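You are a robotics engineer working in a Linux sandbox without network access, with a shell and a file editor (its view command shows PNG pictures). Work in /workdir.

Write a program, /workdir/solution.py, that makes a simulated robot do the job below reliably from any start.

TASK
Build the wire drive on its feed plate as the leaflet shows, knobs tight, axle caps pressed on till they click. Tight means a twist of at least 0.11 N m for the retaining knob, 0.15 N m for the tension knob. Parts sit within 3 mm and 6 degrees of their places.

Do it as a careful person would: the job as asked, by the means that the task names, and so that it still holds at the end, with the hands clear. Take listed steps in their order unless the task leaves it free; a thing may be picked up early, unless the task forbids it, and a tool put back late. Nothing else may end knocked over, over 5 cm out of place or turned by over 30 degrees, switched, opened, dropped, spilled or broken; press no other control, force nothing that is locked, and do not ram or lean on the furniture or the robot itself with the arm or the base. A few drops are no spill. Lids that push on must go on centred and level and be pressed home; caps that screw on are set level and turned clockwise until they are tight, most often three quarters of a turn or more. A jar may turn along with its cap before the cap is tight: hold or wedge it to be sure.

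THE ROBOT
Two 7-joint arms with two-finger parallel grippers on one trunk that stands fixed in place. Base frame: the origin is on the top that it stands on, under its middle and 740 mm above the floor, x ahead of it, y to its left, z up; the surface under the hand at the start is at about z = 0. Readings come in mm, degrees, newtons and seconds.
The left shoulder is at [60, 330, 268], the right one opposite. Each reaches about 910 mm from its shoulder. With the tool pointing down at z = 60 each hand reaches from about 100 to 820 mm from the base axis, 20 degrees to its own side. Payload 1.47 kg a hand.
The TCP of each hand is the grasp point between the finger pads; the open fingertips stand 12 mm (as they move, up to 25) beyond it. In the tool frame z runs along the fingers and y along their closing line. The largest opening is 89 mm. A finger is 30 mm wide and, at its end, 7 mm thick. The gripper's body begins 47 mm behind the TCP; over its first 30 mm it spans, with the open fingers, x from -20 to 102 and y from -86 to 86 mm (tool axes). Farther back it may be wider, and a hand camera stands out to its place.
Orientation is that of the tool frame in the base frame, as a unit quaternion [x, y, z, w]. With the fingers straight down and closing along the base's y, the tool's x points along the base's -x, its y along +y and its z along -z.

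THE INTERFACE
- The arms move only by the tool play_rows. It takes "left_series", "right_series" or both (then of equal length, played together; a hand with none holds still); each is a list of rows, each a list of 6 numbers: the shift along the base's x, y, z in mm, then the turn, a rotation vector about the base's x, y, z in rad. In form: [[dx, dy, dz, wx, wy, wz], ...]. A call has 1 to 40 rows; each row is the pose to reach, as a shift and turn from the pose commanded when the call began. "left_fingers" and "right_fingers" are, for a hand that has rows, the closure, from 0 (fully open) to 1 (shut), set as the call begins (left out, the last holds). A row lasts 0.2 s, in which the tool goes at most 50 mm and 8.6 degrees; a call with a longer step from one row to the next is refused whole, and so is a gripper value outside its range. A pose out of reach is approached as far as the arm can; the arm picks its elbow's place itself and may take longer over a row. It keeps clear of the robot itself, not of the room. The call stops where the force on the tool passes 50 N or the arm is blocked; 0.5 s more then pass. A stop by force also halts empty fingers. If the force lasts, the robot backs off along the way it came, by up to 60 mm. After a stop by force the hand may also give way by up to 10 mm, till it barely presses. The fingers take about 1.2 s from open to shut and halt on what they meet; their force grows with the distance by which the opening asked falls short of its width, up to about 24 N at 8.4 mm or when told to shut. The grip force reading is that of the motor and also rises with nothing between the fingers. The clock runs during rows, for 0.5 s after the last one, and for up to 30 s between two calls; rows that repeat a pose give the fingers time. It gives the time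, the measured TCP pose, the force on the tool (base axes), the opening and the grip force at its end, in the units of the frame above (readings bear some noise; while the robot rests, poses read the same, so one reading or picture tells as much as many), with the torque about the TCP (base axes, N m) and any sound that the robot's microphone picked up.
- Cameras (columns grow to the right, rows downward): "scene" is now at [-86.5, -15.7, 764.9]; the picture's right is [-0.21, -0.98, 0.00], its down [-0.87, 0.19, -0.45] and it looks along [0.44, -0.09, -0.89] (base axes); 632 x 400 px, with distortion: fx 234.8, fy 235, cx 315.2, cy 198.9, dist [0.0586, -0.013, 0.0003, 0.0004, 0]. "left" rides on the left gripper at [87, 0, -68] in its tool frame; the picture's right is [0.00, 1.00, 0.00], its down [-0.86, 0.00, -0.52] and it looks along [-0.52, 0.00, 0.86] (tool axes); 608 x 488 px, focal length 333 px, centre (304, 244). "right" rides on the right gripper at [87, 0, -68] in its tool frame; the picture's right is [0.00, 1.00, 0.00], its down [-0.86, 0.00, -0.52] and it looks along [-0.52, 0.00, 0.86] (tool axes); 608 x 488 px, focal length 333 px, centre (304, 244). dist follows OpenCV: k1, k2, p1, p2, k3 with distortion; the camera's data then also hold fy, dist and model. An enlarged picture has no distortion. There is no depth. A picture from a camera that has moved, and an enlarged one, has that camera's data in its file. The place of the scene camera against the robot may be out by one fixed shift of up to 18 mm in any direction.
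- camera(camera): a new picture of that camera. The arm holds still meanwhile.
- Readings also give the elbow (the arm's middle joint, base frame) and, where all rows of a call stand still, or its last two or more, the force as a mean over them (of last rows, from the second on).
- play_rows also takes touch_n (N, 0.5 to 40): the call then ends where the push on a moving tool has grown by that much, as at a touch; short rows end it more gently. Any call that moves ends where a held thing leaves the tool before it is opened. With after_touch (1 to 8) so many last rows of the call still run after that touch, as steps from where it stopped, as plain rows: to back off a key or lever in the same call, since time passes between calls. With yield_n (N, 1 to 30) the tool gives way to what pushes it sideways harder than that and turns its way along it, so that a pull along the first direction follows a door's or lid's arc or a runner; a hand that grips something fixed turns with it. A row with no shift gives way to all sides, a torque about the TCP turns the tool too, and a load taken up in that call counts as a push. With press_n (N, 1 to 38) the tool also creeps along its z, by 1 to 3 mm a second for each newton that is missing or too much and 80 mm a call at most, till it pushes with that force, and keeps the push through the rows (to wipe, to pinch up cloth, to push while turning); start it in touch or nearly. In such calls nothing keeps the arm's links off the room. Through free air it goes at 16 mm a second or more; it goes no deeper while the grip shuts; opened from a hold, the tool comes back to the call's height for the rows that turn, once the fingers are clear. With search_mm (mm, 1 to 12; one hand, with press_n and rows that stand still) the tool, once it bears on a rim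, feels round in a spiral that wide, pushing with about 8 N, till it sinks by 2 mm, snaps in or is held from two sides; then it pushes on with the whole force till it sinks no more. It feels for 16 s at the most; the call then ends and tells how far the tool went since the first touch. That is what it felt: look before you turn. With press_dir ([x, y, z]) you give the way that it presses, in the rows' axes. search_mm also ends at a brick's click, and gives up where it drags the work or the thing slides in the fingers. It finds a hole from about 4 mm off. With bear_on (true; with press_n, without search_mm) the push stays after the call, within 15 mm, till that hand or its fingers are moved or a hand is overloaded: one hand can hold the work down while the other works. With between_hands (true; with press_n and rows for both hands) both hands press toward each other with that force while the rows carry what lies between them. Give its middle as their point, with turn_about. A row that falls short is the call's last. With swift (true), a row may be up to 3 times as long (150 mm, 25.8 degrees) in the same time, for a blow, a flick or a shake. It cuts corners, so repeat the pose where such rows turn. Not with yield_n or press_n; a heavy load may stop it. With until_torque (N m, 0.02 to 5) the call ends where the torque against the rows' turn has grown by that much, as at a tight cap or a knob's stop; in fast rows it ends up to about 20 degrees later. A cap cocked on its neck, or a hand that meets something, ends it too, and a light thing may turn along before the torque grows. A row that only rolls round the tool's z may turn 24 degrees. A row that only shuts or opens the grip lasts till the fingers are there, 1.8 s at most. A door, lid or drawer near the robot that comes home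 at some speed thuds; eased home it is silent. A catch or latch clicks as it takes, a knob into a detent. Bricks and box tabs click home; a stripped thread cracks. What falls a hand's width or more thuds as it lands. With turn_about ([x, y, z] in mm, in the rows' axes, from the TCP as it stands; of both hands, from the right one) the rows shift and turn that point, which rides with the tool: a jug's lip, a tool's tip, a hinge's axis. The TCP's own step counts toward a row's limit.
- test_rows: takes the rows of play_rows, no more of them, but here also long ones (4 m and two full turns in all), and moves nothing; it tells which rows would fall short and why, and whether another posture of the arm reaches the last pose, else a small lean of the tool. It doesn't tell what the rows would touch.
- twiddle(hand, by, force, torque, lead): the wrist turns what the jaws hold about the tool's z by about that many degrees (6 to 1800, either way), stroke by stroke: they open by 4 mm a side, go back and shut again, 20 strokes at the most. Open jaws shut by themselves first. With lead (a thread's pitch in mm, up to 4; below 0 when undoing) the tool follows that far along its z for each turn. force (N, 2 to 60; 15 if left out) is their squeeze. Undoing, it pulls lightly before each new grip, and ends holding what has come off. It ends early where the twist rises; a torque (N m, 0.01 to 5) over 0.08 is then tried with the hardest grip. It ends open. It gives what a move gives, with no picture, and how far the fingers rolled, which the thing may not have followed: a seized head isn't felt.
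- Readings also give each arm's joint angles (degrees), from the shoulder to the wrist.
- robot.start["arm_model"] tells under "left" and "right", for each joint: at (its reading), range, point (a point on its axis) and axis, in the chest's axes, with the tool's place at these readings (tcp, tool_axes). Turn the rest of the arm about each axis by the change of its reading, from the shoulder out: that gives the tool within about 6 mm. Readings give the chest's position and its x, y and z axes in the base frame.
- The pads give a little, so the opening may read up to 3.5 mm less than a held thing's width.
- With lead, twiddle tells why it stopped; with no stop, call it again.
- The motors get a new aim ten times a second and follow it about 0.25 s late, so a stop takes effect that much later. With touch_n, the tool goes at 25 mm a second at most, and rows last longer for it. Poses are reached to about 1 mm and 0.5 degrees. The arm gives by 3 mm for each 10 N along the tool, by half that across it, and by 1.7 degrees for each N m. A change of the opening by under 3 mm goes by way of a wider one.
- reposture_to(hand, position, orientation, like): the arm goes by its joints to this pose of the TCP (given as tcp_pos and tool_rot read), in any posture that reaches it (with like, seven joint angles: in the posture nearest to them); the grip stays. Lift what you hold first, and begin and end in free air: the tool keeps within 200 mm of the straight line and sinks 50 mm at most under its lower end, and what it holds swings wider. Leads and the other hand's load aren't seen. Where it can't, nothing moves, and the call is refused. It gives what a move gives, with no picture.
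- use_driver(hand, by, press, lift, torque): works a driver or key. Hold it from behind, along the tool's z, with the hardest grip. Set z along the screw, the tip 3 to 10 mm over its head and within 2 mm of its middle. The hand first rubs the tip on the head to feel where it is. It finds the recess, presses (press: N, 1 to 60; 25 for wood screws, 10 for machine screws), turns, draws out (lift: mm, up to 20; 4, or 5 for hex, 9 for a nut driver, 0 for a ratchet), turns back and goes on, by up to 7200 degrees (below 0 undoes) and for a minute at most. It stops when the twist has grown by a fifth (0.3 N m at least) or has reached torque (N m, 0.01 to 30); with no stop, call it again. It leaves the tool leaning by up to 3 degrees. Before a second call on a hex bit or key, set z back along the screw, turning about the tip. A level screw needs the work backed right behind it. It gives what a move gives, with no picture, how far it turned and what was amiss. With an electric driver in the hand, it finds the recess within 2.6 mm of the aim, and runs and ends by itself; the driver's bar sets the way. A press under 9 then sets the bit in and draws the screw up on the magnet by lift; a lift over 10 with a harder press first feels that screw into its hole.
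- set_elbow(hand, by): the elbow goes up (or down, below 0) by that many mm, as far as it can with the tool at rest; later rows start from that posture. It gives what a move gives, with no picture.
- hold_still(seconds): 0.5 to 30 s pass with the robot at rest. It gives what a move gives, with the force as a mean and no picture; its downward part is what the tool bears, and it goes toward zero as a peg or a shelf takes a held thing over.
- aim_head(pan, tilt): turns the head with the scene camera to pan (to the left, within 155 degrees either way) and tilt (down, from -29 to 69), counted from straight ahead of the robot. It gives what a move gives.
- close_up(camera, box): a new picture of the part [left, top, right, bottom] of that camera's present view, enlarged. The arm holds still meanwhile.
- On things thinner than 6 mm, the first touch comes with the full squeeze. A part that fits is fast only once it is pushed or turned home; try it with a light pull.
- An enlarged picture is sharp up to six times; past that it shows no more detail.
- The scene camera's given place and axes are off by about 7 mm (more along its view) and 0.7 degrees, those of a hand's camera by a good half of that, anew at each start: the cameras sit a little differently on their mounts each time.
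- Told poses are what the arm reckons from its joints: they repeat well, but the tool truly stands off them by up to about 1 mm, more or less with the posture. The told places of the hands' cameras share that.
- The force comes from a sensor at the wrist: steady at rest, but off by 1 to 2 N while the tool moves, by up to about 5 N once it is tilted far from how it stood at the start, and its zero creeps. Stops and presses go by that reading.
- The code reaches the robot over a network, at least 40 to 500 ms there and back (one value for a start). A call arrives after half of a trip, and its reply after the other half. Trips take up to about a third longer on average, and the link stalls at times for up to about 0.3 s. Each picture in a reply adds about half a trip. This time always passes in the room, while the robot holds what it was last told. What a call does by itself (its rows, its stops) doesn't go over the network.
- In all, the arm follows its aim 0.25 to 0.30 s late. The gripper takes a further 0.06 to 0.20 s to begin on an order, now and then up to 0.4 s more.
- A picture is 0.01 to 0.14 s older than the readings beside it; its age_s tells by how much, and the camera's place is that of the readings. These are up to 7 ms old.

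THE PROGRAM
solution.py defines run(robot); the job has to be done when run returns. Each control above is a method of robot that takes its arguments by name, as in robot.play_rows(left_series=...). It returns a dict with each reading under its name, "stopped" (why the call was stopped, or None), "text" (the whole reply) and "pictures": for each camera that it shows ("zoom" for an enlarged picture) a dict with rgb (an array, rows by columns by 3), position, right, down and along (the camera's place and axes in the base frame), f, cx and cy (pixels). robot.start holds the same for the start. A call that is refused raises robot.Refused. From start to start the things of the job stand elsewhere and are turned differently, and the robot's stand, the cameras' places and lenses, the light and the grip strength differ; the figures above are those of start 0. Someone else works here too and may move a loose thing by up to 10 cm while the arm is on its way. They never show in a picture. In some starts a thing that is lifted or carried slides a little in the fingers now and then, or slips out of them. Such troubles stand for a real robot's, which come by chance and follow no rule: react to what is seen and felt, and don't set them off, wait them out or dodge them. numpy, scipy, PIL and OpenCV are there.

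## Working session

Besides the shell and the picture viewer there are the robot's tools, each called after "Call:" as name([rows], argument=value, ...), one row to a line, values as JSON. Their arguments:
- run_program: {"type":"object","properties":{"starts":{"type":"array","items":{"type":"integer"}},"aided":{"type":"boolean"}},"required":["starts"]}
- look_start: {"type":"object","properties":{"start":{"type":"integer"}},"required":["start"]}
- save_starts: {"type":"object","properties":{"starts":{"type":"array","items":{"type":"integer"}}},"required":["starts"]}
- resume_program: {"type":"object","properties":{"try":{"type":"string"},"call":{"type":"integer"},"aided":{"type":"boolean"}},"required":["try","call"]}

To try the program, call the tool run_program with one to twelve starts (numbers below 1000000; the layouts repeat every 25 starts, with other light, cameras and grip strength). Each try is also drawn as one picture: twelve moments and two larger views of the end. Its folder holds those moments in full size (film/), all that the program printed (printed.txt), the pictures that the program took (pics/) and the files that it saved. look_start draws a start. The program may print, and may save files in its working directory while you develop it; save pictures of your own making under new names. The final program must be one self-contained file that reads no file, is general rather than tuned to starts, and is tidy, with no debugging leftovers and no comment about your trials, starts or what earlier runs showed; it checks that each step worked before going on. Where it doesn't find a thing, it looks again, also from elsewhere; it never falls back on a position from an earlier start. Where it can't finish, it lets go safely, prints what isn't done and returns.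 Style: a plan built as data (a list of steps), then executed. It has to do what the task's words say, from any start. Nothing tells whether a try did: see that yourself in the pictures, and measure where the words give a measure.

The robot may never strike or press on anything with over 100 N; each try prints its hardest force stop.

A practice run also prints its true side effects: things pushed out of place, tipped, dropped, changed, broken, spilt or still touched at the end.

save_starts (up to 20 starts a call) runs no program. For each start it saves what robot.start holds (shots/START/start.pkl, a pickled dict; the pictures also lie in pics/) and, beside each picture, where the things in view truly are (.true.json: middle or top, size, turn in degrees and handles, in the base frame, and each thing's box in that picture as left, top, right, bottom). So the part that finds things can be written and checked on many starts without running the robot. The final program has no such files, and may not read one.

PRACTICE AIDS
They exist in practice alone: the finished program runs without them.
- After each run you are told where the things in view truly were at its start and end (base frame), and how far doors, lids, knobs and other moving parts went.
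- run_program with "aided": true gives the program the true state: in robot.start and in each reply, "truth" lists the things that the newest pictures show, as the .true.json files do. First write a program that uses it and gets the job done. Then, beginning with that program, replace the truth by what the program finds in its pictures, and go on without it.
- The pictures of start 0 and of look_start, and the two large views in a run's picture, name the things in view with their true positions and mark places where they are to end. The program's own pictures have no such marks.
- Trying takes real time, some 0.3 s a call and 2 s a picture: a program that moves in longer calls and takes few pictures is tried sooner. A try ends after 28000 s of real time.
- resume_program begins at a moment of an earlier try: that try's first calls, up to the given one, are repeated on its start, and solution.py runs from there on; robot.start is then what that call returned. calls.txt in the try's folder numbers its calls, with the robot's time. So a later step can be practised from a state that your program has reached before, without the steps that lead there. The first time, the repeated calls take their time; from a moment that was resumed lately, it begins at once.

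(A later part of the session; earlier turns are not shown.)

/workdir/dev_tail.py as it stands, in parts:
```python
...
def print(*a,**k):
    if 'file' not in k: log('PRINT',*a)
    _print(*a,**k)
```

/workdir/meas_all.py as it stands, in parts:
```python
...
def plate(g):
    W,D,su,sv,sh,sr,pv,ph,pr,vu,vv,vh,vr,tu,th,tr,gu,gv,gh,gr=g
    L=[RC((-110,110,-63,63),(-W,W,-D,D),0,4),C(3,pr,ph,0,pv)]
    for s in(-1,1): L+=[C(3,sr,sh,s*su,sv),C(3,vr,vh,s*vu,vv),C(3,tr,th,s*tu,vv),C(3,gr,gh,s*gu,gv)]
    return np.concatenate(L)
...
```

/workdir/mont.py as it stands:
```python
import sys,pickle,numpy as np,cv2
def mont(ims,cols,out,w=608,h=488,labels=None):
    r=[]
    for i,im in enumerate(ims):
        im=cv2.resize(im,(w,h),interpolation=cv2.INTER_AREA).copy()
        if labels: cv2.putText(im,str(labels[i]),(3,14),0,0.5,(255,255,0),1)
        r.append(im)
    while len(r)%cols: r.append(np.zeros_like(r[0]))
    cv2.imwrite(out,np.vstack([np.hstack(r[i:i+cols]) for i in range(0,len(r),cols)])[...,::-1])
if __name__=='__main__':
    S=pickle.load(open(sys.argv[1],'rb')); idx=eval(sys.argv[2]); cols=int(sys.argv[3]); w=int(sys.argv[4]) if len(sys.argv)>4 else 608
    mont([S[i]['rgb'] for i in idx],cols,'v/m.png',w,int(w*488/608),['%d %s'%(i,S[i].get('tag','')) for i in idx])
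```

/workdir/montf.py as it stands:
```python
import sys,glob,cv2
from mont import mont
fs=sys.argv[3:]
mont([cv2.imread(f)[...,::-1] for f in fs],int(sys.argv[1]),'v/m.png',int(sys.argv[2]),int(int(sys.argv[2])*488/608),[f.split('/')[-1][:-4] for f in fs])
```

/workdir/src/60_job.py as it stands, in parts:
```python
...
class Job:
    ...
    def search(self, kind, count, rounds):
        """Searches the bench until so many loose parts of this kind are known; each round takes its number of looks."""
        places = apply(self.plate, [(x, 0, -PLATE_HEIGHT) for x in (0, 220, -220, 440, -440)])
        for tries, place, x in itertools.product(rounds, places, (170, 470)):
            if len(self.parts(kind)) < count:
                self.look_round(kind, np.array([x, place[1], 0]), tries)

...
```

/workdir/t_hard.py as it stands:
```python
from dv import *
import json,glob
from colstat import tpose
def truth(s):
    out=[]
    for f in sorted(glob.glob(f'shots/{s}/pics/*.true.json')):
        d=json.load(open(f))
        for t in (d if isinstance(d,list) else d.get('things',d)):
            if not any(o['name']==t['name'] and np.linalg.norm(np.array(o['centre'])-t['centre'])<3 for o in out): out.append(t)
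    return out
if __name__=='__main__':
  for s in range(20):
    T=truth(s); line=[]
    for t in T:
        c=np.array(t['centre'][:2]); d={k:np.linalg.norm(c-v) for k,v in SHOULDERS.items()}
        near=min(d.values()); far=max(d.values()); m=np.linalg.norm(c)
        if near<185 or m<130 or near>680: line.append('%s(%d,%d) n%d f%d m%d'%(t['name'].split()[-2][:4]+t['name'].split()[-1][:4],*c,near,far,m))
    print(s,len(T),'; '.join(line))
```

View /workdir/v/m.png

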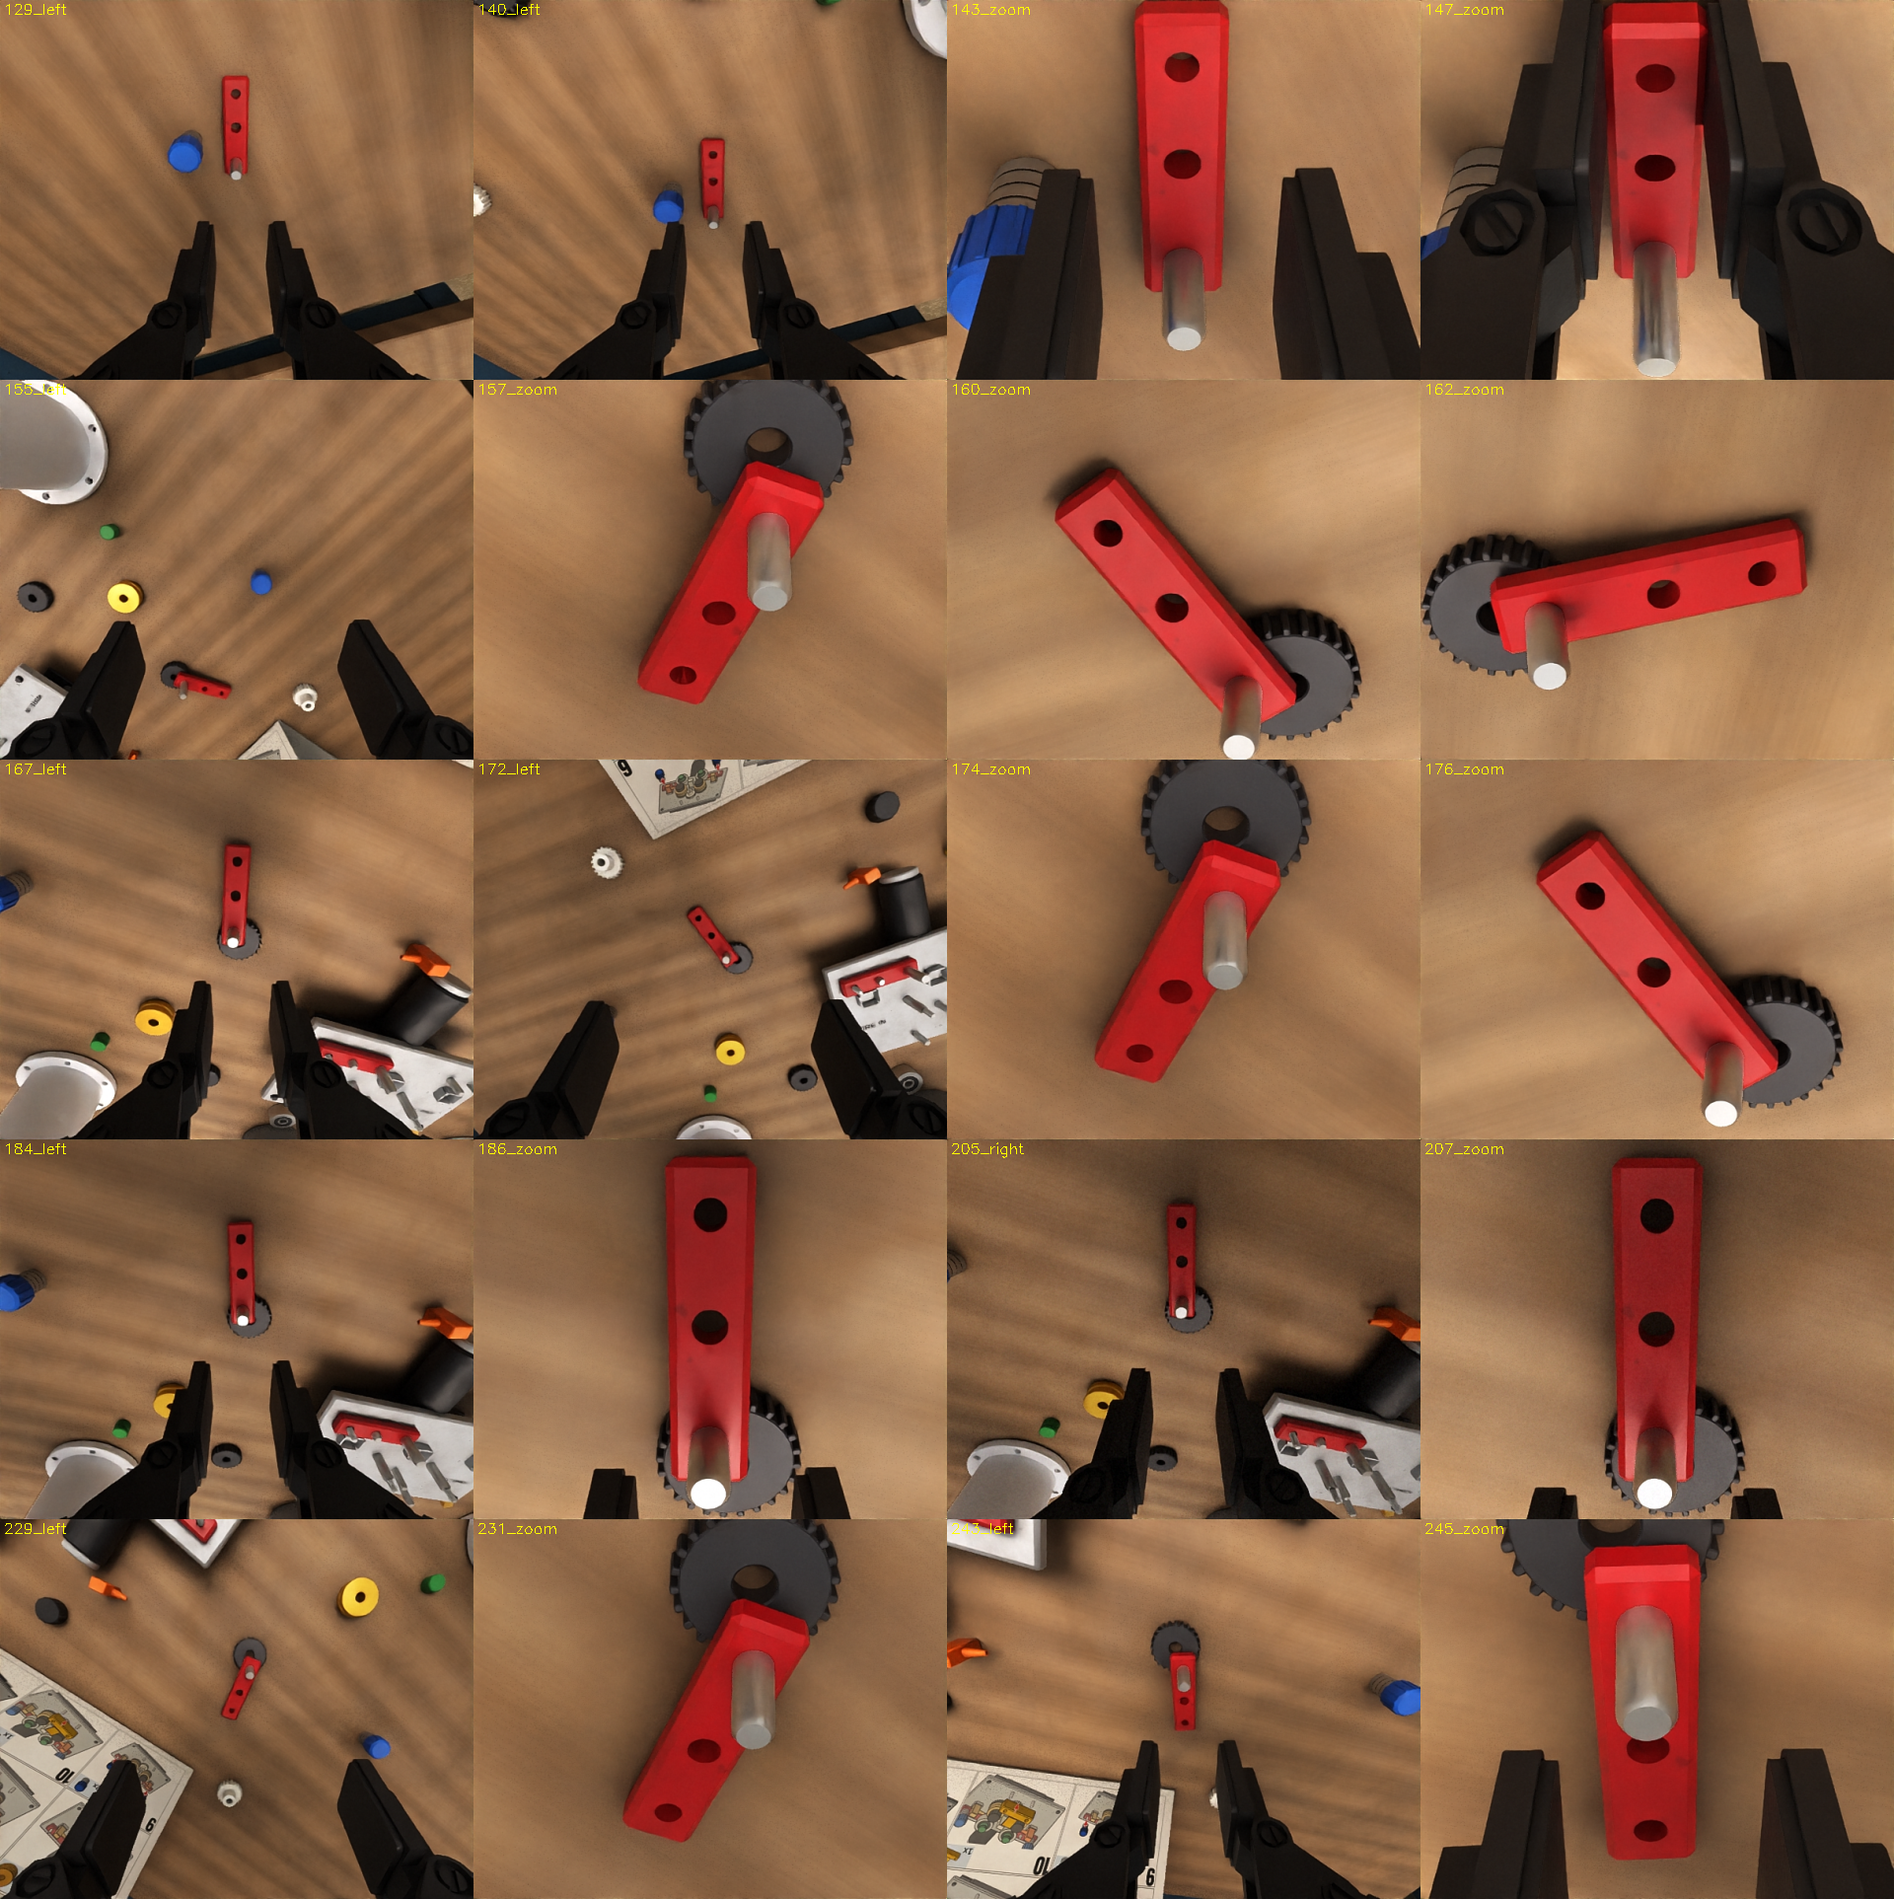

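```bash
cd /workdir; python3 montf.py 4 480 runs/046_start37/pics/{057_right,060_right,074_right,080_zoom,087_right,091_zoom,095_zoom,099_zoom,101_zoom,103_zoom,111_zoom,113_zoom,116_zoom,123_zoom,141_left,171_right,173_zoom,178_zoom}.png; tail -45 runs/046_start37/calls.txt | tr '\n' ';'
```

```text
119 311.4 s play_rows;120 313.1 s play_rows;121 315.7 s play_rows;122 315.8 s close_up;123 317.4 s play_rows;124 319.3 s play_rows;125 319.4 s close_up;126 325.5 s play_rows;127 330.5 s play_rows;128 332.9 s reposture_to;129 334.8 s play_rows;130 334.9 s test_rows;131 336.2 s play_rows;132 341.1 s play_rows;133 345.9 s play_rows;134 346.1 s camera;135 347.8 s play_rows;136 347.9 s close_up;137 349.6 s play_rows;138 351.1 s play_rows;139 352.5 s play_rows;140 352.6 s close_up;141 354.9 s play_rows;142 355.2 s test_rows;143 359.4 s play_rows;144 361.1 s play_rows;145 364.1 s play_rows;146 365.1 s play_rows;147 367.2 s play_rows;148 368.6 s play_rows;149 369.9 s play_rows;150 371.3 s play_rows;151 372.5 s play_rows;152 374.0 s play_rows;153 375.2 s play_rows;154 376.7 s play_rows;155 377.9 s play_rows;156 379.4 s play_rows;157 380.6 s play_rows;158 382.0 s play_rows;159 383.2 s play_rows;160 384.7 s play_rows;161 385.9 s play_rows;162 387.3 s play_rows;163 388.9 s play_rows;
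```

View /workdir/v/m.png

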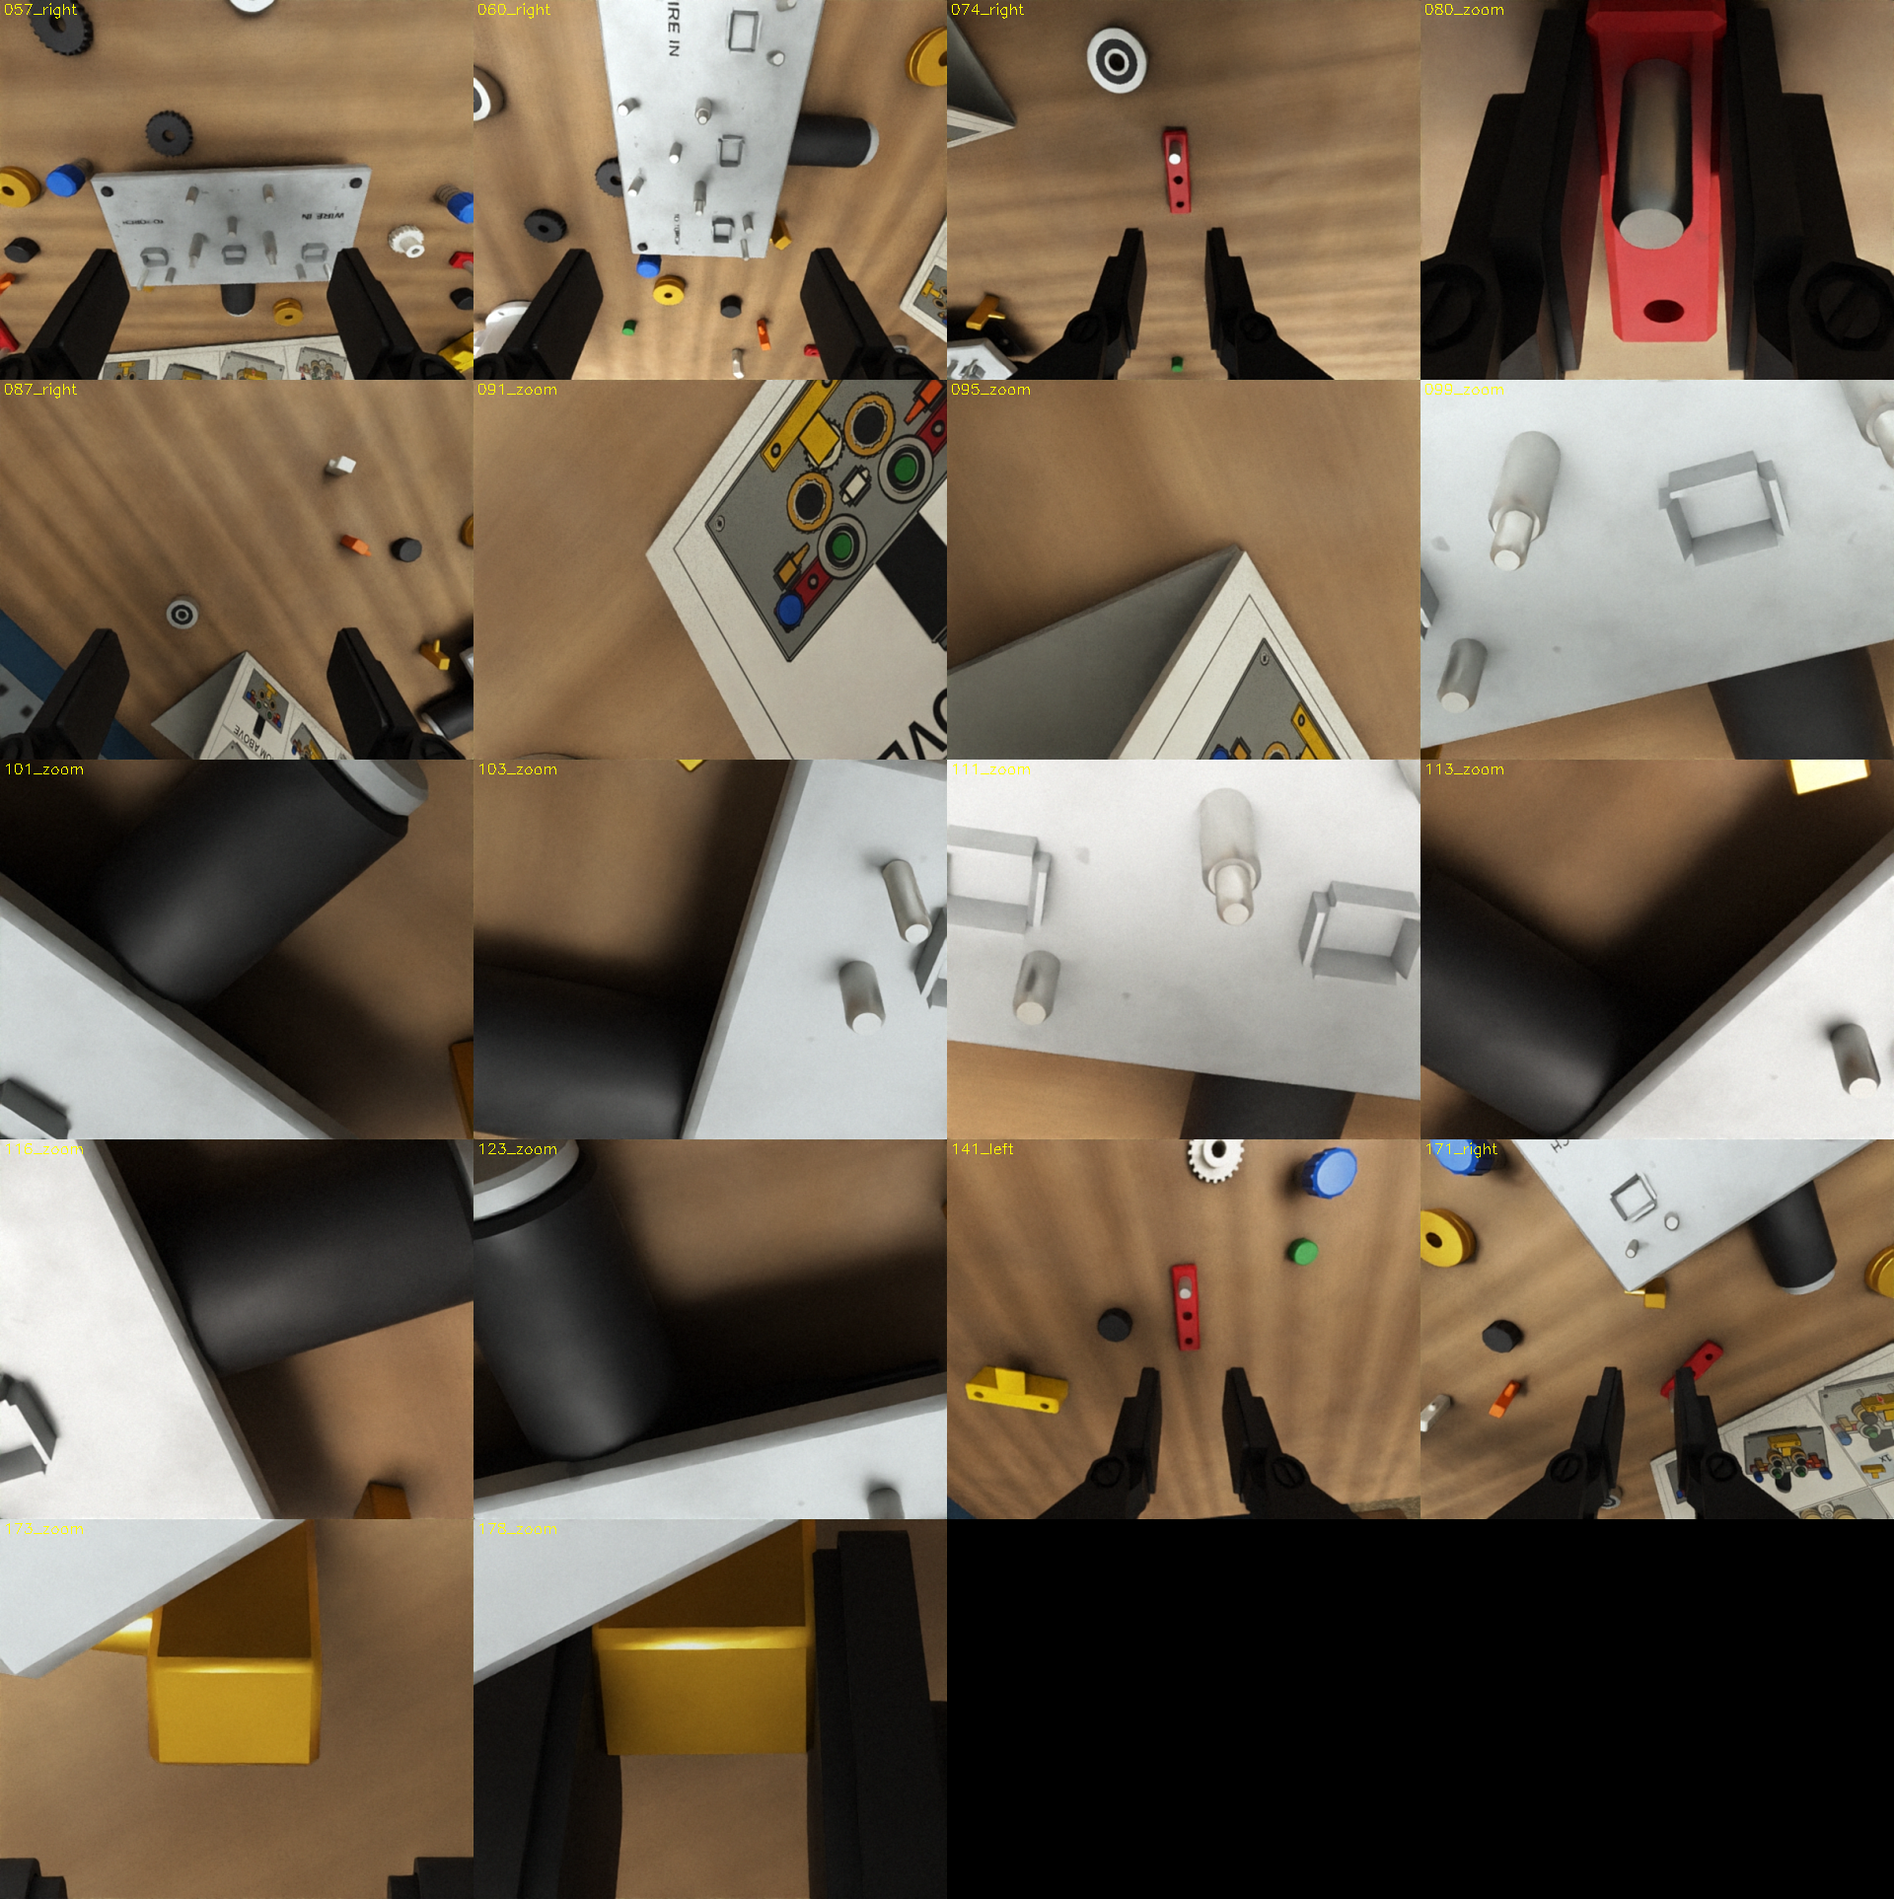

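```bash
cd /workdir; cat > t_slip.py <<'E'
import glob,re,numpy as np
for f in sorted(glob.glob('runs/0[34]*/log.txt')):
    L=open(f).read().split('\n'); plate=None; step=''; grip=None
    for i,l in enumerate(L):
        m=re.search(r"plate \[([^\]]*)\] yaw (\S+)",l)
        if m: plate=np.array(m[1].split(),float),float(m[2])
        if l.startswith('====='): step=l[6:30]
        m=re.match(r"#(\d+) t(\d+) .*?-> \[([^\]]*)\]",l)
        if m and "_fingers': 1.0" in l: grip=(int(m[2]),np.array(m[3].split(','),float),int(m[1]))
        if m and 'held thing left' in l:
            p=np.array(m[3].split(','),float); s=''
            if plate is not None:
                a=np.radians(plate[1]); d=p[:2]-plate[0][:2]; s='uv %4.0f %4.0f'%(d@[np.cos(a),np.sin(a)],d@[-np.sin(a),np.cos(a)])
            print(f[5:17].ljust(12),step.ljust(24),re.search(r'row (\d+)',l)[0].ljust(6),'of',l.split()[4] if l.split()[3] in('left','right') else l.split()[5],'dt',int(m[2])-grip[0],'calls',int(m[1])-grip[2],'dist %4.0f'%np.linalg.norm((p-grip[1])[:2]),'z %3.0f'%p[2],s)
E
python3 t_slip.py
```

```text
037_start14/ step 3: centre guide     row 8  of 8 dt 6 calls 3 dist  236 z 160 uv   -0   18
037_start16/ step 8: retaining knob o row 28 of 32 dt 9 calls 4 dist  333 z 148 uv   78    3
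037_start3/l step 4: carrier gear on  row 9  of 9 dt 5 calls 4 dist  256 z 145 uv  -33   -0
037_start5/l step 7: axle cap on the  row 3  of 8 dt 1 calls 2 dist   14 z  62 uv -357 -109
037_start7/l step 3: centre guide     row 7  of 7 dt 2 calls 2 dist    1 z 160 uv  110  170
037_start9/l step 2: pressure lever o row 1  of 5 dt 77 calls 32 dist  498 z 157 uv -101  164
039_start12/ step 6: pressure roller  row 8  of 8 dt 3 calls 2 dist    1 z 146 uv  349  322
039_start13/ step 3: outlet guide on  row 8  of 8 dt 3 calls 2 dist    0 z 167 uv  131  -93
039_start14/ step 3: inlet guide on t row 12 of 16 dt 6 calls 4 dist  411 z 159 uv    7  124
039_start14/ step 9: tension knob on  row 13 of 17 dt 6 calls 3 dist  369 z 170 uv   30  112
039_start17/ step 5: drive roller on  row 8  of 8 dt 3 calls 2 dist    1 z 146 uv  165 -111
039_start17/ step 8: retaining knob o row 15 of 22 dt 6 calls 3 dist  239 z 149 uv -102   43
039_start7/l step 3: inlet guide on t row 10 of 23 dt 5 calls 3 dist  135 z 167 uv  135  115
039_start7/l step 7: axle cap on the  row 14 of 14 dt 6 calls 3 dist  237 z 146 uv   35   41
039_start7/l step 8: retaining knob o row 7  of 8 dt 2 calls 2 dist    1 z 138 uv  178 -177
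039_start8/l step 2: pressure lever o row 8  of 8 dt 2 calls 2 dist    1 z 145 uv  205 -147
039_start8/l step 9: tension knob on  row 11 of 13 dt 5 calls 3 dist  285 z 172 uv   13   60
040_start13/                          row 8  of 8 dt 3 calls 2 dist    1 z 167 
042_start7/l step 2: pressure lever o row 1  of 5 dt 7 calls 5 dist  328 z 144 uv  158  138
042_start7/l step 3: centre guide     row 29 of 29 dt 10 calls 5 dist  350 z 150 uv  130  150
044_start11/ step 8: retaining knob o row 7  of 17 dt 6 calls 3 dist   30 z 148 uv  228   85
044_start11/ step 8: retaining knob o row 5  of 5 dt 15 calls 4 dist   21 z  77 uv  275   50
045_start13/ step 4: carrier gear on  row 8  of 8 dt 2 calls 2 dist    1 z 144 uv  260  150
045_start13/ step 4: carrier gear on  row 9  of 13 dt 4 calls 3 dist  211 z 144 uv   61   82
045_start13/ step 6: pressure roller  row 7  of 8 dt 2 calls 2 dist    0 z 141 uv  341  315
045_start13/ step 7: axle cap on the  row 14 of 14 dt 6 calls 3 dist  320 z 148 uv  -32   41
045_start14/ step 3: outlet guide on  row 9  of 10 dt 6 calls 3 dist  212 z 160 uv   95   41
045_start14/ step 4: carrier gear on  row 8  of 8 dt 3 calls 2 dist    1 z 144 uv -379  186
045_start3/l step 2: pressure lever o row 2  of 29 dt 3 calls 3 dist    3 z 145 uv  409  238
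045_start8/l step 2: pressure lever o row 14 of 30 dt 6 calls 3 dist  118 z 146 uv -144   25
045_start8/l step 2: pressure lever o row 8  of 8 dt 2 calls 2 dist    0 z 145 uv  131 -103
```

```bash
cd /workdir && for r in 045_start14 045_start13; do grep -n -B7 -A14 "held thing left" runs/$r/log.txt | grep -v "TEXT\|PRINT" | sed -E "s/ F \[[^]]*\] Mz \S+ J [-0-9 ]+//" | cut -c1-190 | head -64; echo; done
```

```text
279-   measure 85 locate d [-0.29 -0.37 -0.  ] dyaw 0.64 tilt [-0. -0.] share 1.00 n 58
280-#162 t339 r511  right 5 [  0.3   0.1 -24.2] {} -> [454.9, -283.6, 64.6]w 19.8  
281-#163 t341 r513  right 5 [ -0.2  -0.2 -22.9] {'touch_n': 5} -> [454.6, -283.3, 41.6]w 19.8  
282-#164 t342 r514  right 1 [0. 0. 0.] {'right_fingers': 1.0} -> [454.5, -283.3, 41.7]w 12.2  
283-#165 close_up right
284-   measure 86 pick d [ 0.22  0.22 -0.  ] dyaw 0.27 tilt [-0. -0.] share 1.00 n 58
285-#166 t345 r521  right 8 [  0.5   0.7 118. ] {} -> [456.0, -282.7, 159.8]w 12.2  
286:#167 t348 r524  right 10 [-136.1  198.3   -0.2] {} -> [342.4, -103.6, 160.0]w 0.0 stopped in row 9 (right hand): the held thing left the tool; the commanded pose is now the {'heard': 'th
288-#168 t350 r525  right 1 [0. 0. 0.] {'right_fingers': 0.96} -> [343.9, -104.8, 160.3]w 3.8  
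289-#169 t351 r526  right 3 [0. 0. 0.] {} -> [343.9, -104.8, 160.3]w 3.8  
290-#170 t355 r529  right 14 [ 110.5 -178.5   69.1] {'right_fingers': 0.0} -> [454.5, -284.0, 229.4]w 89.0  
291-#171 camera right
292-   measure 87 find_parts d [-1.01  0.13  0.  ] dyaw 4.00 tilt [0. 0.] share 0.85 n 168
293-   measure 88 find_parts d [-0.05  0.08  0.  ] dyaw -0.00 tilt [ 0. -0.] share 0.95 n 93
294-   measure 89 find_parts d [-0.04  0.38  0.  ] dyaw 1.64 tilt [ 0. -0.] share 0.90 n 58
295-   measure 90 find_parts d [-0.3  0.1  0. ] dyaw -4.00 tilt [0. 0.] share 0.84 n 50
296-   measure 91 find_parts d [-0.15  0.01  0.  ] dyaw -4.00 tilt [ 0. -0.] share 0.93 n 40
297-   measure 92 find_parts d [ 0.58 -0.63 -0.  ] dyaw 4.00 tilt [ 0. -0.] share 0.68 n 63
298-#172 t361 r537  right 22 [-73.5 128.8 -79.8] {'right_fingers': 0.0} -> [381.0, -154.7, 149.5]w 89.0  
299-#173 close_up right
300-#174 t366 r546  right 18 [102.1 -17.6  -0.1] {'right_fingers': 0.0} -> [483.2, -172.1, 149.1]w 89.0  
301-#175 close_up right
--
395-#231 close_up left
396-   measure 115 locate d [-0.44 -0.21 -0.  ] dyaw 0.00 tilt [-0. -0.] share 1.00 n 93
397-#232 t471 r707  left 5 [  0.3   0.5 -24. ] {} -> [484.4, 371.2, 39.0]w 47.4  
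398-#233 t472 r709  left 3 [ -0.3  -0.2 -12.1] {'touch_n': 5} -> [484.6, 371.5, 27.0]w 47.4  
399-#234 t474 r710  left 1 [0. 0. 0.] {'left_fingers': 1.0} -> [484.4, 371.3, 26.8]w 38.7  
400-#235 close_up left
401-   measure 116 pick d [ 0.07  0.04 -0.  ] dyaw 0.00 tilt [-0. -0.] share 1.00 n 93
402:#236 t477 r717  left 8 [ -0.7  -0.7 118. ] {} -> [484.0, 370.9, 143.6]w 0.0 stopped in row 8 (left hand): the held thing left the tool; the commanded pose is now the  
404-#237 t478 r720  left 1 [0. 0. 0.] {'left_fingers': 0.96} -> [483.7, 370.0, 143.8]w 3.8  
405-#238 t480 r721  left 3 [-0.1 -0.1 11.9] {} -> [483.6, 369.9, 155.6]w 3.8  
406-#239 t482 r722  left 5 [ 0.5  1.3 75.1] {'left_fingers': 0.0} -> [483.8, 371.3, 230.8]w 82.9  
407-#240 camera left
408-   measure 117 find_parts d [ 0.01 -0.15  0.  ] dyaw 1.63 tilt [0. 0.] share 0.63 n 218
409-   measure 118 find_parts d [-0.46 -0.09  0.  ] dyaw 4.00 tilt [0. 0.] share 0.92 n 93
410-   measure 119 find_parts d [ 0.13  0.51 -0.  ] dyaw -0.00 tilt [ 0. -0.] share 0.97 n 65
411-   measure 120 find_parts d [-1.82  0.1   0.  ] dyaw 4.00 tilt [ 0. -0.] share 0.44 n 50
412-   measure 121 find_parts d [ 1.16 -0.25 -0.  ] dyaw -4.00 tilt [-0.  0.] share 0.70 n 93
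413-   measure 122 find_parts d [ 0.75 -0.47  0.  ] dyaw 2.24 tilt [0. 0.] share 0.60 n 45
414-#241 t488 r731  left 20 [-26.9 -55.5 -80.2] {'left_fingers': 0.0} -> [457.1, 316.5, 149.7]w 89.0  
415-#242 close_up left
416-#243 t493 r738  left 18 [84.3 60.1  0.7] {'left_fingers': 0.0} -> [541.8, 376.4, 151.3]w 89.0  
417-#244 close_up left

427-#237 close_up right
428-   measure 133 locate d [-0.16 -0.08 -0.  ] dyaw 0.00 tilt [-0. -0.] share 1.00 n 93
429-#238 t418 r694  right 5 [  0.1  -0.3 -24.1] {} -> [451.2, -268.9, 38.0]w 47.1  
430-#239 t419 r695  right 3 [ -0.2  -0.5 -12.3] {'touch_n': 5} -> [450.4, -270.3, 25.6]w 47.1  
431-#240 t420 r697  right 1 [0. 0. 0.] {'right_fingers': 1.0} -> [450.7, -270.3, 25.7]w 38.4  
432-#241 close_up right
433-   measure 134 pick d [-0.11 -0.06 -0.  ] dyaw 0.00 tilt [-0. -0.] share 0.98 n 93
434:#242 t422 r704  right 8 [  0.2   0.  118. ] {} -> [451.4, -270.3, 143.8]w 0.0 stopped in row 8 (right hand): the held thing left the tool; the commanded pose is now the 
436-#243 t424 r704  right 1 [0. 0. 0.] {'right_fingers': 0.96} -> [450.3, -270.2, 143.5]w 4.0  
437-#244 t425 r706  right 3 [ 0.  0. 11.] {} -> [451.2, -270.1, 154.5]w 4.0  
438-#245 t426 r707  right 5 [-0.  1. 75.] {'right_fingers': 0.0} -> [450.5, -269.1, 229.8]w 88.7  
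439-#246 camera right
440-   measure 135 find_parts d [0.45 0.02 0.  ] dyaw -4.00 tilt [ 0. -0.] share 0.61 n 168
441-   measure 136 find_parts d [ 0.09 -0.05  0.  ] dyaw 0.00 tilt [-0.  0.] share 0.93 n 168
442-   measure 137 find_parts d [-0.65 -0.72 -0.  ] dyaw 2.00 tilt [ 0. -0.] share 0.72 n 78
443-   measure 138 find_parts d [-0.58 -0.11  0.  ] dyaw -2.00 tilt [ 0. -0.] share 0.67 n 63
444-   measure 139 find_parts d [-0.36 -0.14  0.  ] dyaw 4.00 tilt [0. 0.] share 0.88 n 40
445-   measure 140 find_parts d [ 0.77  0.17 -0.  ] dyaw -2.00 tilt [-0. -0.] share 0.71 n 93
446-#247 t431 r715  right 20 [-37.2  45.8 -80.4] {'right_fingers': 0.0} -> [413.8, -223.5, 149.4]w 88.7  
447-#248 close_up right
448-#249 t436 r721  right 18 [ 96.4 -37.6  -0. ] {'right_fingers': 0.0} -> [510.6, -261.1, 149.6]w 88.7  
449-#250 close_up right
--
462-   measure 142 locate d [-0.26 -0.09 -0.  ] dyaw 0.00 tilt [-0. -0.] share 1.00 n 93
463-#260 t450 r753  right 5 [ -0.7  -0.1 -24.2] {} -> [450.7, -270.1, 37.5]w 46.7  
464-#261 t452 r754  right 3 [ -0.2   0.1 -11.6] {'touch_n': 5} -> [449.9, -270.1, 25.5]w 46.7  
465-#262 t453 r756  right 1 [0. 0. 0.] {'right_fingers': 1.0} -> [450.2, -270.0, 25.9]w 38.4  
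466-#263 close_up right
467-   measure 143 pick d [ 0.11 -0.04 -0.  ] dyaw -0.00 tilt [-0. -0.] share 0.98 n 93
468-#264 t455 r764  right 8 [ -0.5  -0.  118. ] {} -> [449.3, -270.0, 144.0]w 38.4  
469:#265 t457 r766  right 13 [-150.3  291.    -0.2] {} -> [382.4, -70.7, 144.1]w 0.0 stopped in row 9 (right hand): the held thing left the tool; the commanded pose is now the {'heard': 'thu
471-#266 t459 r767  right 1 [0. 0. 0.] {'right_fingers': 0.96} -> [383.0, -71.3, 144.0]w 4.0  
472-#267 t460 r771  right 3 [ 0.   0.  10.5] {} -> [383.2, -72.3, 155.0]w 4.0  
473-#268 t463 r773  right 11 [  67.5 -197.9   74.5] {'right_fingers': 0.0} -> [450.3, -269.5, 229.3]w 88.7  
474-#269 camera right
475-   measure 144 find_parts d [ 0.54 -0.06  0.  ] dyaw 0.00 tilt [ 0. -0.] share 0.60 n 168
476-   measure 145 find_parts d [ 0.02 -0.1   0.  ] dyaw 0.00 tilt [-0.  0.] share 0.99 n 168
477-   measure 146 find_parts d [ 0.1   0.15 -0.  ] dyaw 2.00 tilt [ 0. -0.] share 0.78 n 80
478-   measure 147 find_parts d [-0.12  0.01  0.  ] dyaw -0.00 tilt [0. 0.] share 1.00 n 40
479-   measure 148 find_parts d [-0.33 -0.24  0.  ] dyaw 2.00 tilt [ 0. -0.] share 0.76 n 63
480-   measure 149 find_parts d [ 1.35 -0.59 -0.  ] dyaw -4.00 tilt [-0. -0.] share 0.72 n 93
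481-#270 t468 r782  right 21 [-60.6 122.1 -79.7] {'right_fingers': 0.0} -> [389.9, -147.5, 149.5]w 88.7  
482-#271 close_up right
483-#272 t472 r789  right 18 [102.5 -16.5  -0. ] {'right_fingers': 0.0} -> [492.3, -164.6, 149.2]w 88.7  
484-#273 close_up right
--
776-#442 close_up right
777-   measure 226 locate d [ 0.03 -0.7   0.  ] dyaw 0.00 tilt [ 0. -0.] share 1.00 n 168
778-#443 t750 r1243  right 5 [  0.4  -0.5 -24.4] {} -> [617.8, -350.9, 43.8]w 48.5  
779-#444 t751 r1244  right 3 [ -0.6   0.4 -12.4] {'touch_n': 5} -> [617.0, -350.7, 30.9]w 48.5  
780-#445 t753 r1246  right 1 [0. 0. 0.] {'right_fingers': 1.0} -> [617.0, -350.9, 31.1]w 39.5  
781-#446 close_up right
782-   measure 227 pick d [-0.01 -0.31  0.  ] dyaw -0.00 tilt [ 0. -0.] share 1.00 n 160
783:#447 t755 r1256  right 8 [ -0.8  -0.4 118. ] {} -> [616.7, -350.5, 140.9]w 0.0 stopped in row 7 (right hand): the held thing left the tool; the commanded pose is now the 
785-#448 t757 r1257  right 1 [0. 0. 0.] {'right_fingers': 0.96} -> [616.0, -350.3, 140.1]w 4.0  
786-#449 t758 r1258  right 3 [-0.1 -0.  14.5] {} -> [616.2, -350.2, 154.0]w 4.0  
787-#450 test_rows every row is in reach
788-#451 t761 r1260  right 12 [-3.8  7.  75.6] {'right_fingers': 0.0} -> [612.2, -342.9, 229.4]w 88.7  
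789-#452 camera right
790-   measure 228 find_parts d [-0.16 -0.4   0.  ] dyaw -4.00 tilt [0. 0.] share 0.68 n 168
791-   measure 229 find_parts d [-0.78  0.17  0.  ] dyaw 2.00 tilt [ 0. -0.] share 0.84 n 63
792-#453 test_rows every row is in reach
793-#454 t766 r1267  right 20 [-28.9  52.8 -79.9] {'right_fingers': 0.0} -> [583.7, -290.4, 150.0]w 88.7  
794-#455 close_up right
```

```bash
cd /workdir && cp -r src src_bak7 && cat ed.py && cat dv.py && cat dev_tort.py && ls t_*.py
```

```text
def sub(p,a,b,n=1):
    p='/workdir/src/'+p; s=open(p).read()
    assert s.count(a)>=1,(p,a)
    assert n==0 or s.count(a)==n,(p,a,s.count(a))
    open(p,'w').write(s.replace(a,b))
def between(p,a,b,new):
    p='/workdir/src/'+p; s=open(p).read(); i=s.index(a); j=s.index(b,i) if b else len(s)
    open(p,'w').write(s[:i]+new+s[j:])
import glob,json,pickle,os
exec(''.join(open(f).read() for f in sorted(glob.glob('/workdir/src/*.py'))))
def loadpic(f):
    d=json.load(open(f[:-4]+'.json')); d['rgb']=cv2.imread(f)[...,::-1].copy(); return d
def draw(view,edges,ok=None,im=None,k=1):
    if im is None: im=cv2.resize(view.rgb,None,fx=k,fy=k,interpolation=cv2.INTER_CUBIC).copy()
    for i,p in enumerate(view.project(edges[:,0])):
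        if abs(p).max()<5000: cv2.circle(im,(int(((p[0]+.5)*k-.5)*16),int(((p[1]+.5)*k-.5)*16)),14,(0,255,0) if ok is None or ok[i] else (255,0,255),-1,cv2.LINE_AA,4)
    return im
from mont import mont
np.set_printoptions(suppress=True,precision=2,linewidth=170)
def log(*a): print(*a)

RNG=np.random.default_rng(0)
SKIP=(LEVER,INLET,CENTRE,OUTLET,GEAR); TORT=set(); INV=set(); CUR=[None]
_fit=Job.fit
def fit(self,step):
    CUR[0]=step
    return _fit(self,step)
Job.fit=fit
_lift=Job.lift
def lift(self,load):
    _lift(self,load)
    step=CUR[0]; arm=load.arm
    if step.kind in SKIP or step in TORT or not load.part.upright or load.part.kind is not step.kind or (step.kind.count==2 and step.seat[0,3]>0 and step.kind not in (CAP,RETAINING_KNOB,TENSION_KNOB)): return
    TORT.add(step)
    places=self.free_places()[:60]
    for _ in range(60):
        place=places[RNG.integers(len(places))][1]
        side=step.kind in (LEVER,GUARD) or (step.kind in (INLET,OUTLET,CENTRE) and RNG.random()<0.5)
        lean=(RNG.choice([-50,50]),0) if side else (0,RNG.uniform(50,70))
        tool=flat(place[0],place[1],RNG.uniform(75,100)+25*side,RNG.uniform(0,360))@turn('x',lean[0])@turn('y',lean[1])@DOWN
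        above=at_height(tool,150)
        if arm.strain(tool)<2.5 and np.isfinite(crowding([tool],88.8,self.solids(),8.0)[0]) and distance(self.leaflet_solids()+placed(self.assembly(),self.plate),apply(tool,[(0,0,-247)]),250.)[0]>125 and self.can_visit(arm,tool,above):
            self.travel(arm,above); arm.move(tool)
            arm.set_fingers(load.grip.width+16)
            load.part.pose=flat(*place)
            log('TORTURE',step.name,lean,pose_text(tool))
            arm.move(above)
            raise Setback('torture')
Job.lift=lift
_stand=Job.stand_up
def stand_up(self,part):
    step=CUR[0]; lie=part.kind
    log('STAND',lie.name,lie.tilt,lie.spin,pose_text(part.pose),[ (t['name'],t.get('middle')) for t in (self.robot.truth or []) if 'middle' in t and np.linalg.norm(np.array(t['middle'][:2])-part.middle[:2])<25],part.middle)
    if step not in INV and lie.tilt==90 and lie.whole in (CAP,RETAINING_KNOB,TENSION_KNOB,GUARD) and RNG.random()<0.5:
        INV.add(step)
        pts=apply(turn('y',-80),np.vstack(lie.corners)); standing=frame((-pts[:,0].mean(),0,-pts[:,2].min()))@turn('y',-80)
        gs=[]
        for g in pinches(lie,180,-20):
            g.turned=standing@g.tool
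            if apply(g.turned,[(x,0,fingertip(g.width)) for x in(-16,16)])[:,2].min()>0: gs.append(g)
        if gs and (choice:=self.choose([part],sorted(gs,key=lambda g:g.cost)[:3])):
            log('INVERT'); self.pick(*choice); part.kind,part.score=lie.whole,0.0; self.load.held=np.linalg.inv(self.load.grip.turned); return self.put_down()
    return _stand(self,part)
Job.stand_up=stand_up
def run(robot):
    global RNG
    RNG=np.random.default_rng(int(abs(robot.start['left_tcp_pos'][0])*10))
    _run(Spy(robot)); _print('real %.0f s'%(time.time()-T0))
t_cal.py
t_cls.py
t_col.py
t_drop.py
t_find.py
t_grips.py
t_hard.py
t_ident.py
t_motor.py
t_plan.py
t_reach.py
t_seat.py
t_slide.py
t_slide2.py
t_slip.py
t_survey.py
t_x.py
```

```bash
cd /workdir && cat t_ident.py sv.py t_drop.py | cut -c1-220; grep -c IDENTIFY runs/04[0-5]*/log.txt
```

```text
from t_drop import *
import dv,time
for s,kind,place in ((14,TENSION_KNOB,(415,-164)),(8,TENSION_KNOB,(347,312)),(13,OUTLET,(168,-142)),(17,RETAINING_KNOB,(369,242))):
    run=f'039_start{s}'; job=job_of(s,last_state(run),d='runs/'+run)
    job.loose=[p for p in job.loose if p.kind is not kind]
    fs=allviews(run,job)[-15:]
    vs=[View(loadpic(f),job.arms['right' in f].camera,20) for f in fs]
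    seen=[];keep=[]
    for v in vs:
        if not any(np.linalg.norm(v.eye-e)<25 for e in seen) and v.sees(np.array([[*place,10.]]))[0]: seen.append(v.eye); keep.append(v)
    print(s,[[b.round().tolist() for b in Outline(v,kind,job.solids()).blobs()] for v in keep[:2]])
    for sub in (keep[:1],keep[1:2],keep[:3]):
        t=time.time(); p=identify(sub,kind,np.array(place),job.solids()); print('    ',p and apply(p.pose,p.kind.middle),round(time.time()-t,1))
from dv import *
from t_hard import truth
from colstat import tpose
DIRS={s:d for d in sorted(glob.glob('/workdir/runs/03[145]_start*')) for s in [int(d.split('start')[1])]}
class Fake:
    class Refused(Exception): pass
    def __init__(s,st): s.start={'pictures':st['pics']}
def job_of(s,state='state00.pkl',d=None):
    st=pickle.load(open((d or DIRS[s])+'/'+state,'rb')); job=Job(Fake(st))
    job.plate,job.leaflet,job.bench.wood=st['plate'],st['leaflet'],st['wood']
    job.loose=[Part(KINDS[k],*r) for k,*r in st['loose']]; job.done=[PLAN[i] for i in st['done']]
    for a,(m,w,p) in zip(job.arms,st['arms']): a.camera.mount,a.camera.wood,a.plate=m,w,p
    return job
def views_of(s,job,n=8):
    fs=[f for f in sorted(glob.glob(DIRS[s]+'/pics/*.png')) if '/000_' not in f and 'zoom' not in f][:n]
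    return [View(loadpic(f),job.arms['right' in f].camera) for f in fs]
def crops(views,place,half=45,size=200,z=15):
    out=[]
    for v in views:
        p=v.project([*place[:2],z])
        if v.inside(p,5) and v.sees(np.array([[*place[:2],z+10.]]))[0]:
            r=half*v.scale([*place[:2],z])
            M=np.array([[size/2/r,0,size/2-p[0]*size/2/r],[0,size/2/r,size/2-p[1]*size/2/r]])
            out.append(cv2.warpAffine(v.rgb,M,(size,size),flags=cv2.INTER_CUBIC))
    return out
def sheet(rows,n=8,size=200,path='/workdir/v/m.png'):
    im=np.zeros((len(rows)*size,n*size,3),np.uint8)
    for i,r in enumerate(rows):
        for j,c in enumerate(r[:n]): im[i*size:(i+1)*size,j*size:(j+1)*size]=c
    cv2.imwrite(path,im[...,::-1])
if __name__=='__main__':
    rows=[]
    for s,place in ((5,(195,-47)),(12,(396,-299)),(18,(362,-262))):
        job=job_of(s); rows.append(crops(views_of(s,job,16),place))
    for s in (13,18,1):
        job=job_of(s); T=[tpose(t) for t in truth(s) if t['name']=='centre guide'][0][1]
        for p in job.loose:
            if p.kind is CENTRE and np.linalg.norm(p.place-T[:3,3])>10 and np.linalg.norm(p.place[:2]-(362,-262))>20:
                print(s,p.place,p.score); rows.append(crops(views_of(s,job,16),p.place))
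    sheet(rows)
from sv import *
def allviews(run,job,zoom=False):
    fs=sorted((f for f in glob.glob(f'runs/{run}/pics/*.png') if '/000_' not in f and (zoom or 'zoom' not in f)),key=lambda f:int(os.path.basename(f).split('_')[0]))
    return fs
def last_state(run): return os.path.basename(sorted(glob.glob(f'runs/{run}/state*.pkl'))[-1])
if __name__=='__main__':
    import re
    rows=[]
    for s in (14,8,13,17):
        run=f'039_start{s}'; job=job_of(s,last_state(run),d='runs/'+run)
        L=open(f'runs/{run}/log.txt').read().split('\n'); i=max(k for k,l in enumerate(L) if 'PRINT' in l and 'left the tool' in l)
        n=int(L[i-1].split()[0][1:]) if L[i-1].startswith('#') else int(L[i-2].split()[0][1:])
        ch=next(l for l in L[i:] if 'choice' in l); place=np.array([float(x) for x in re.findall(r'\[([^\]]+)\]',ch)[0].split()]); print(s,n,place)
        fs=[f for f in allviews(run,job) if int(os.path.basename(f).split('_')[0])>n-40]
        print(fs[:3],len(fs))
        vs=[View(loadpic(f),job.arms['right' in f].camera,20) for f in fs[-40:]]
        seen=[];keep=[]
        for v in vs:
            if not any(np.linalg.norm(v.eye-e)<25 for e in seen): seen.append(v.eye); keep.append(v)
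        rows.append(crops(keep,place,55,210,10))
    sheet(rows,6,210)
runs/040_start13/log.txt:0
runs/041_start13/log.txt:0
runs/042_start2/log.txt:15
runs/042_start7/log.txt:6
runs/043_start2/log.txt:0
runs/044_start11/log.txt:17
runs/044_start2/log.txt:10
runs/045_start0/log.txt:0
runs/045_start1/log.txt:0
runs/045_start13/log.txt:9
runs/045_start14/log.txt:2
runs/045_start17/log.txt:0
runs/045_start3/log.txt:2
runs/045_start4/log.txt:0
runs/045_start5/log.txt:0
runs/045_start6/log.txt:0
runs/045_start8/log.txt:4
```

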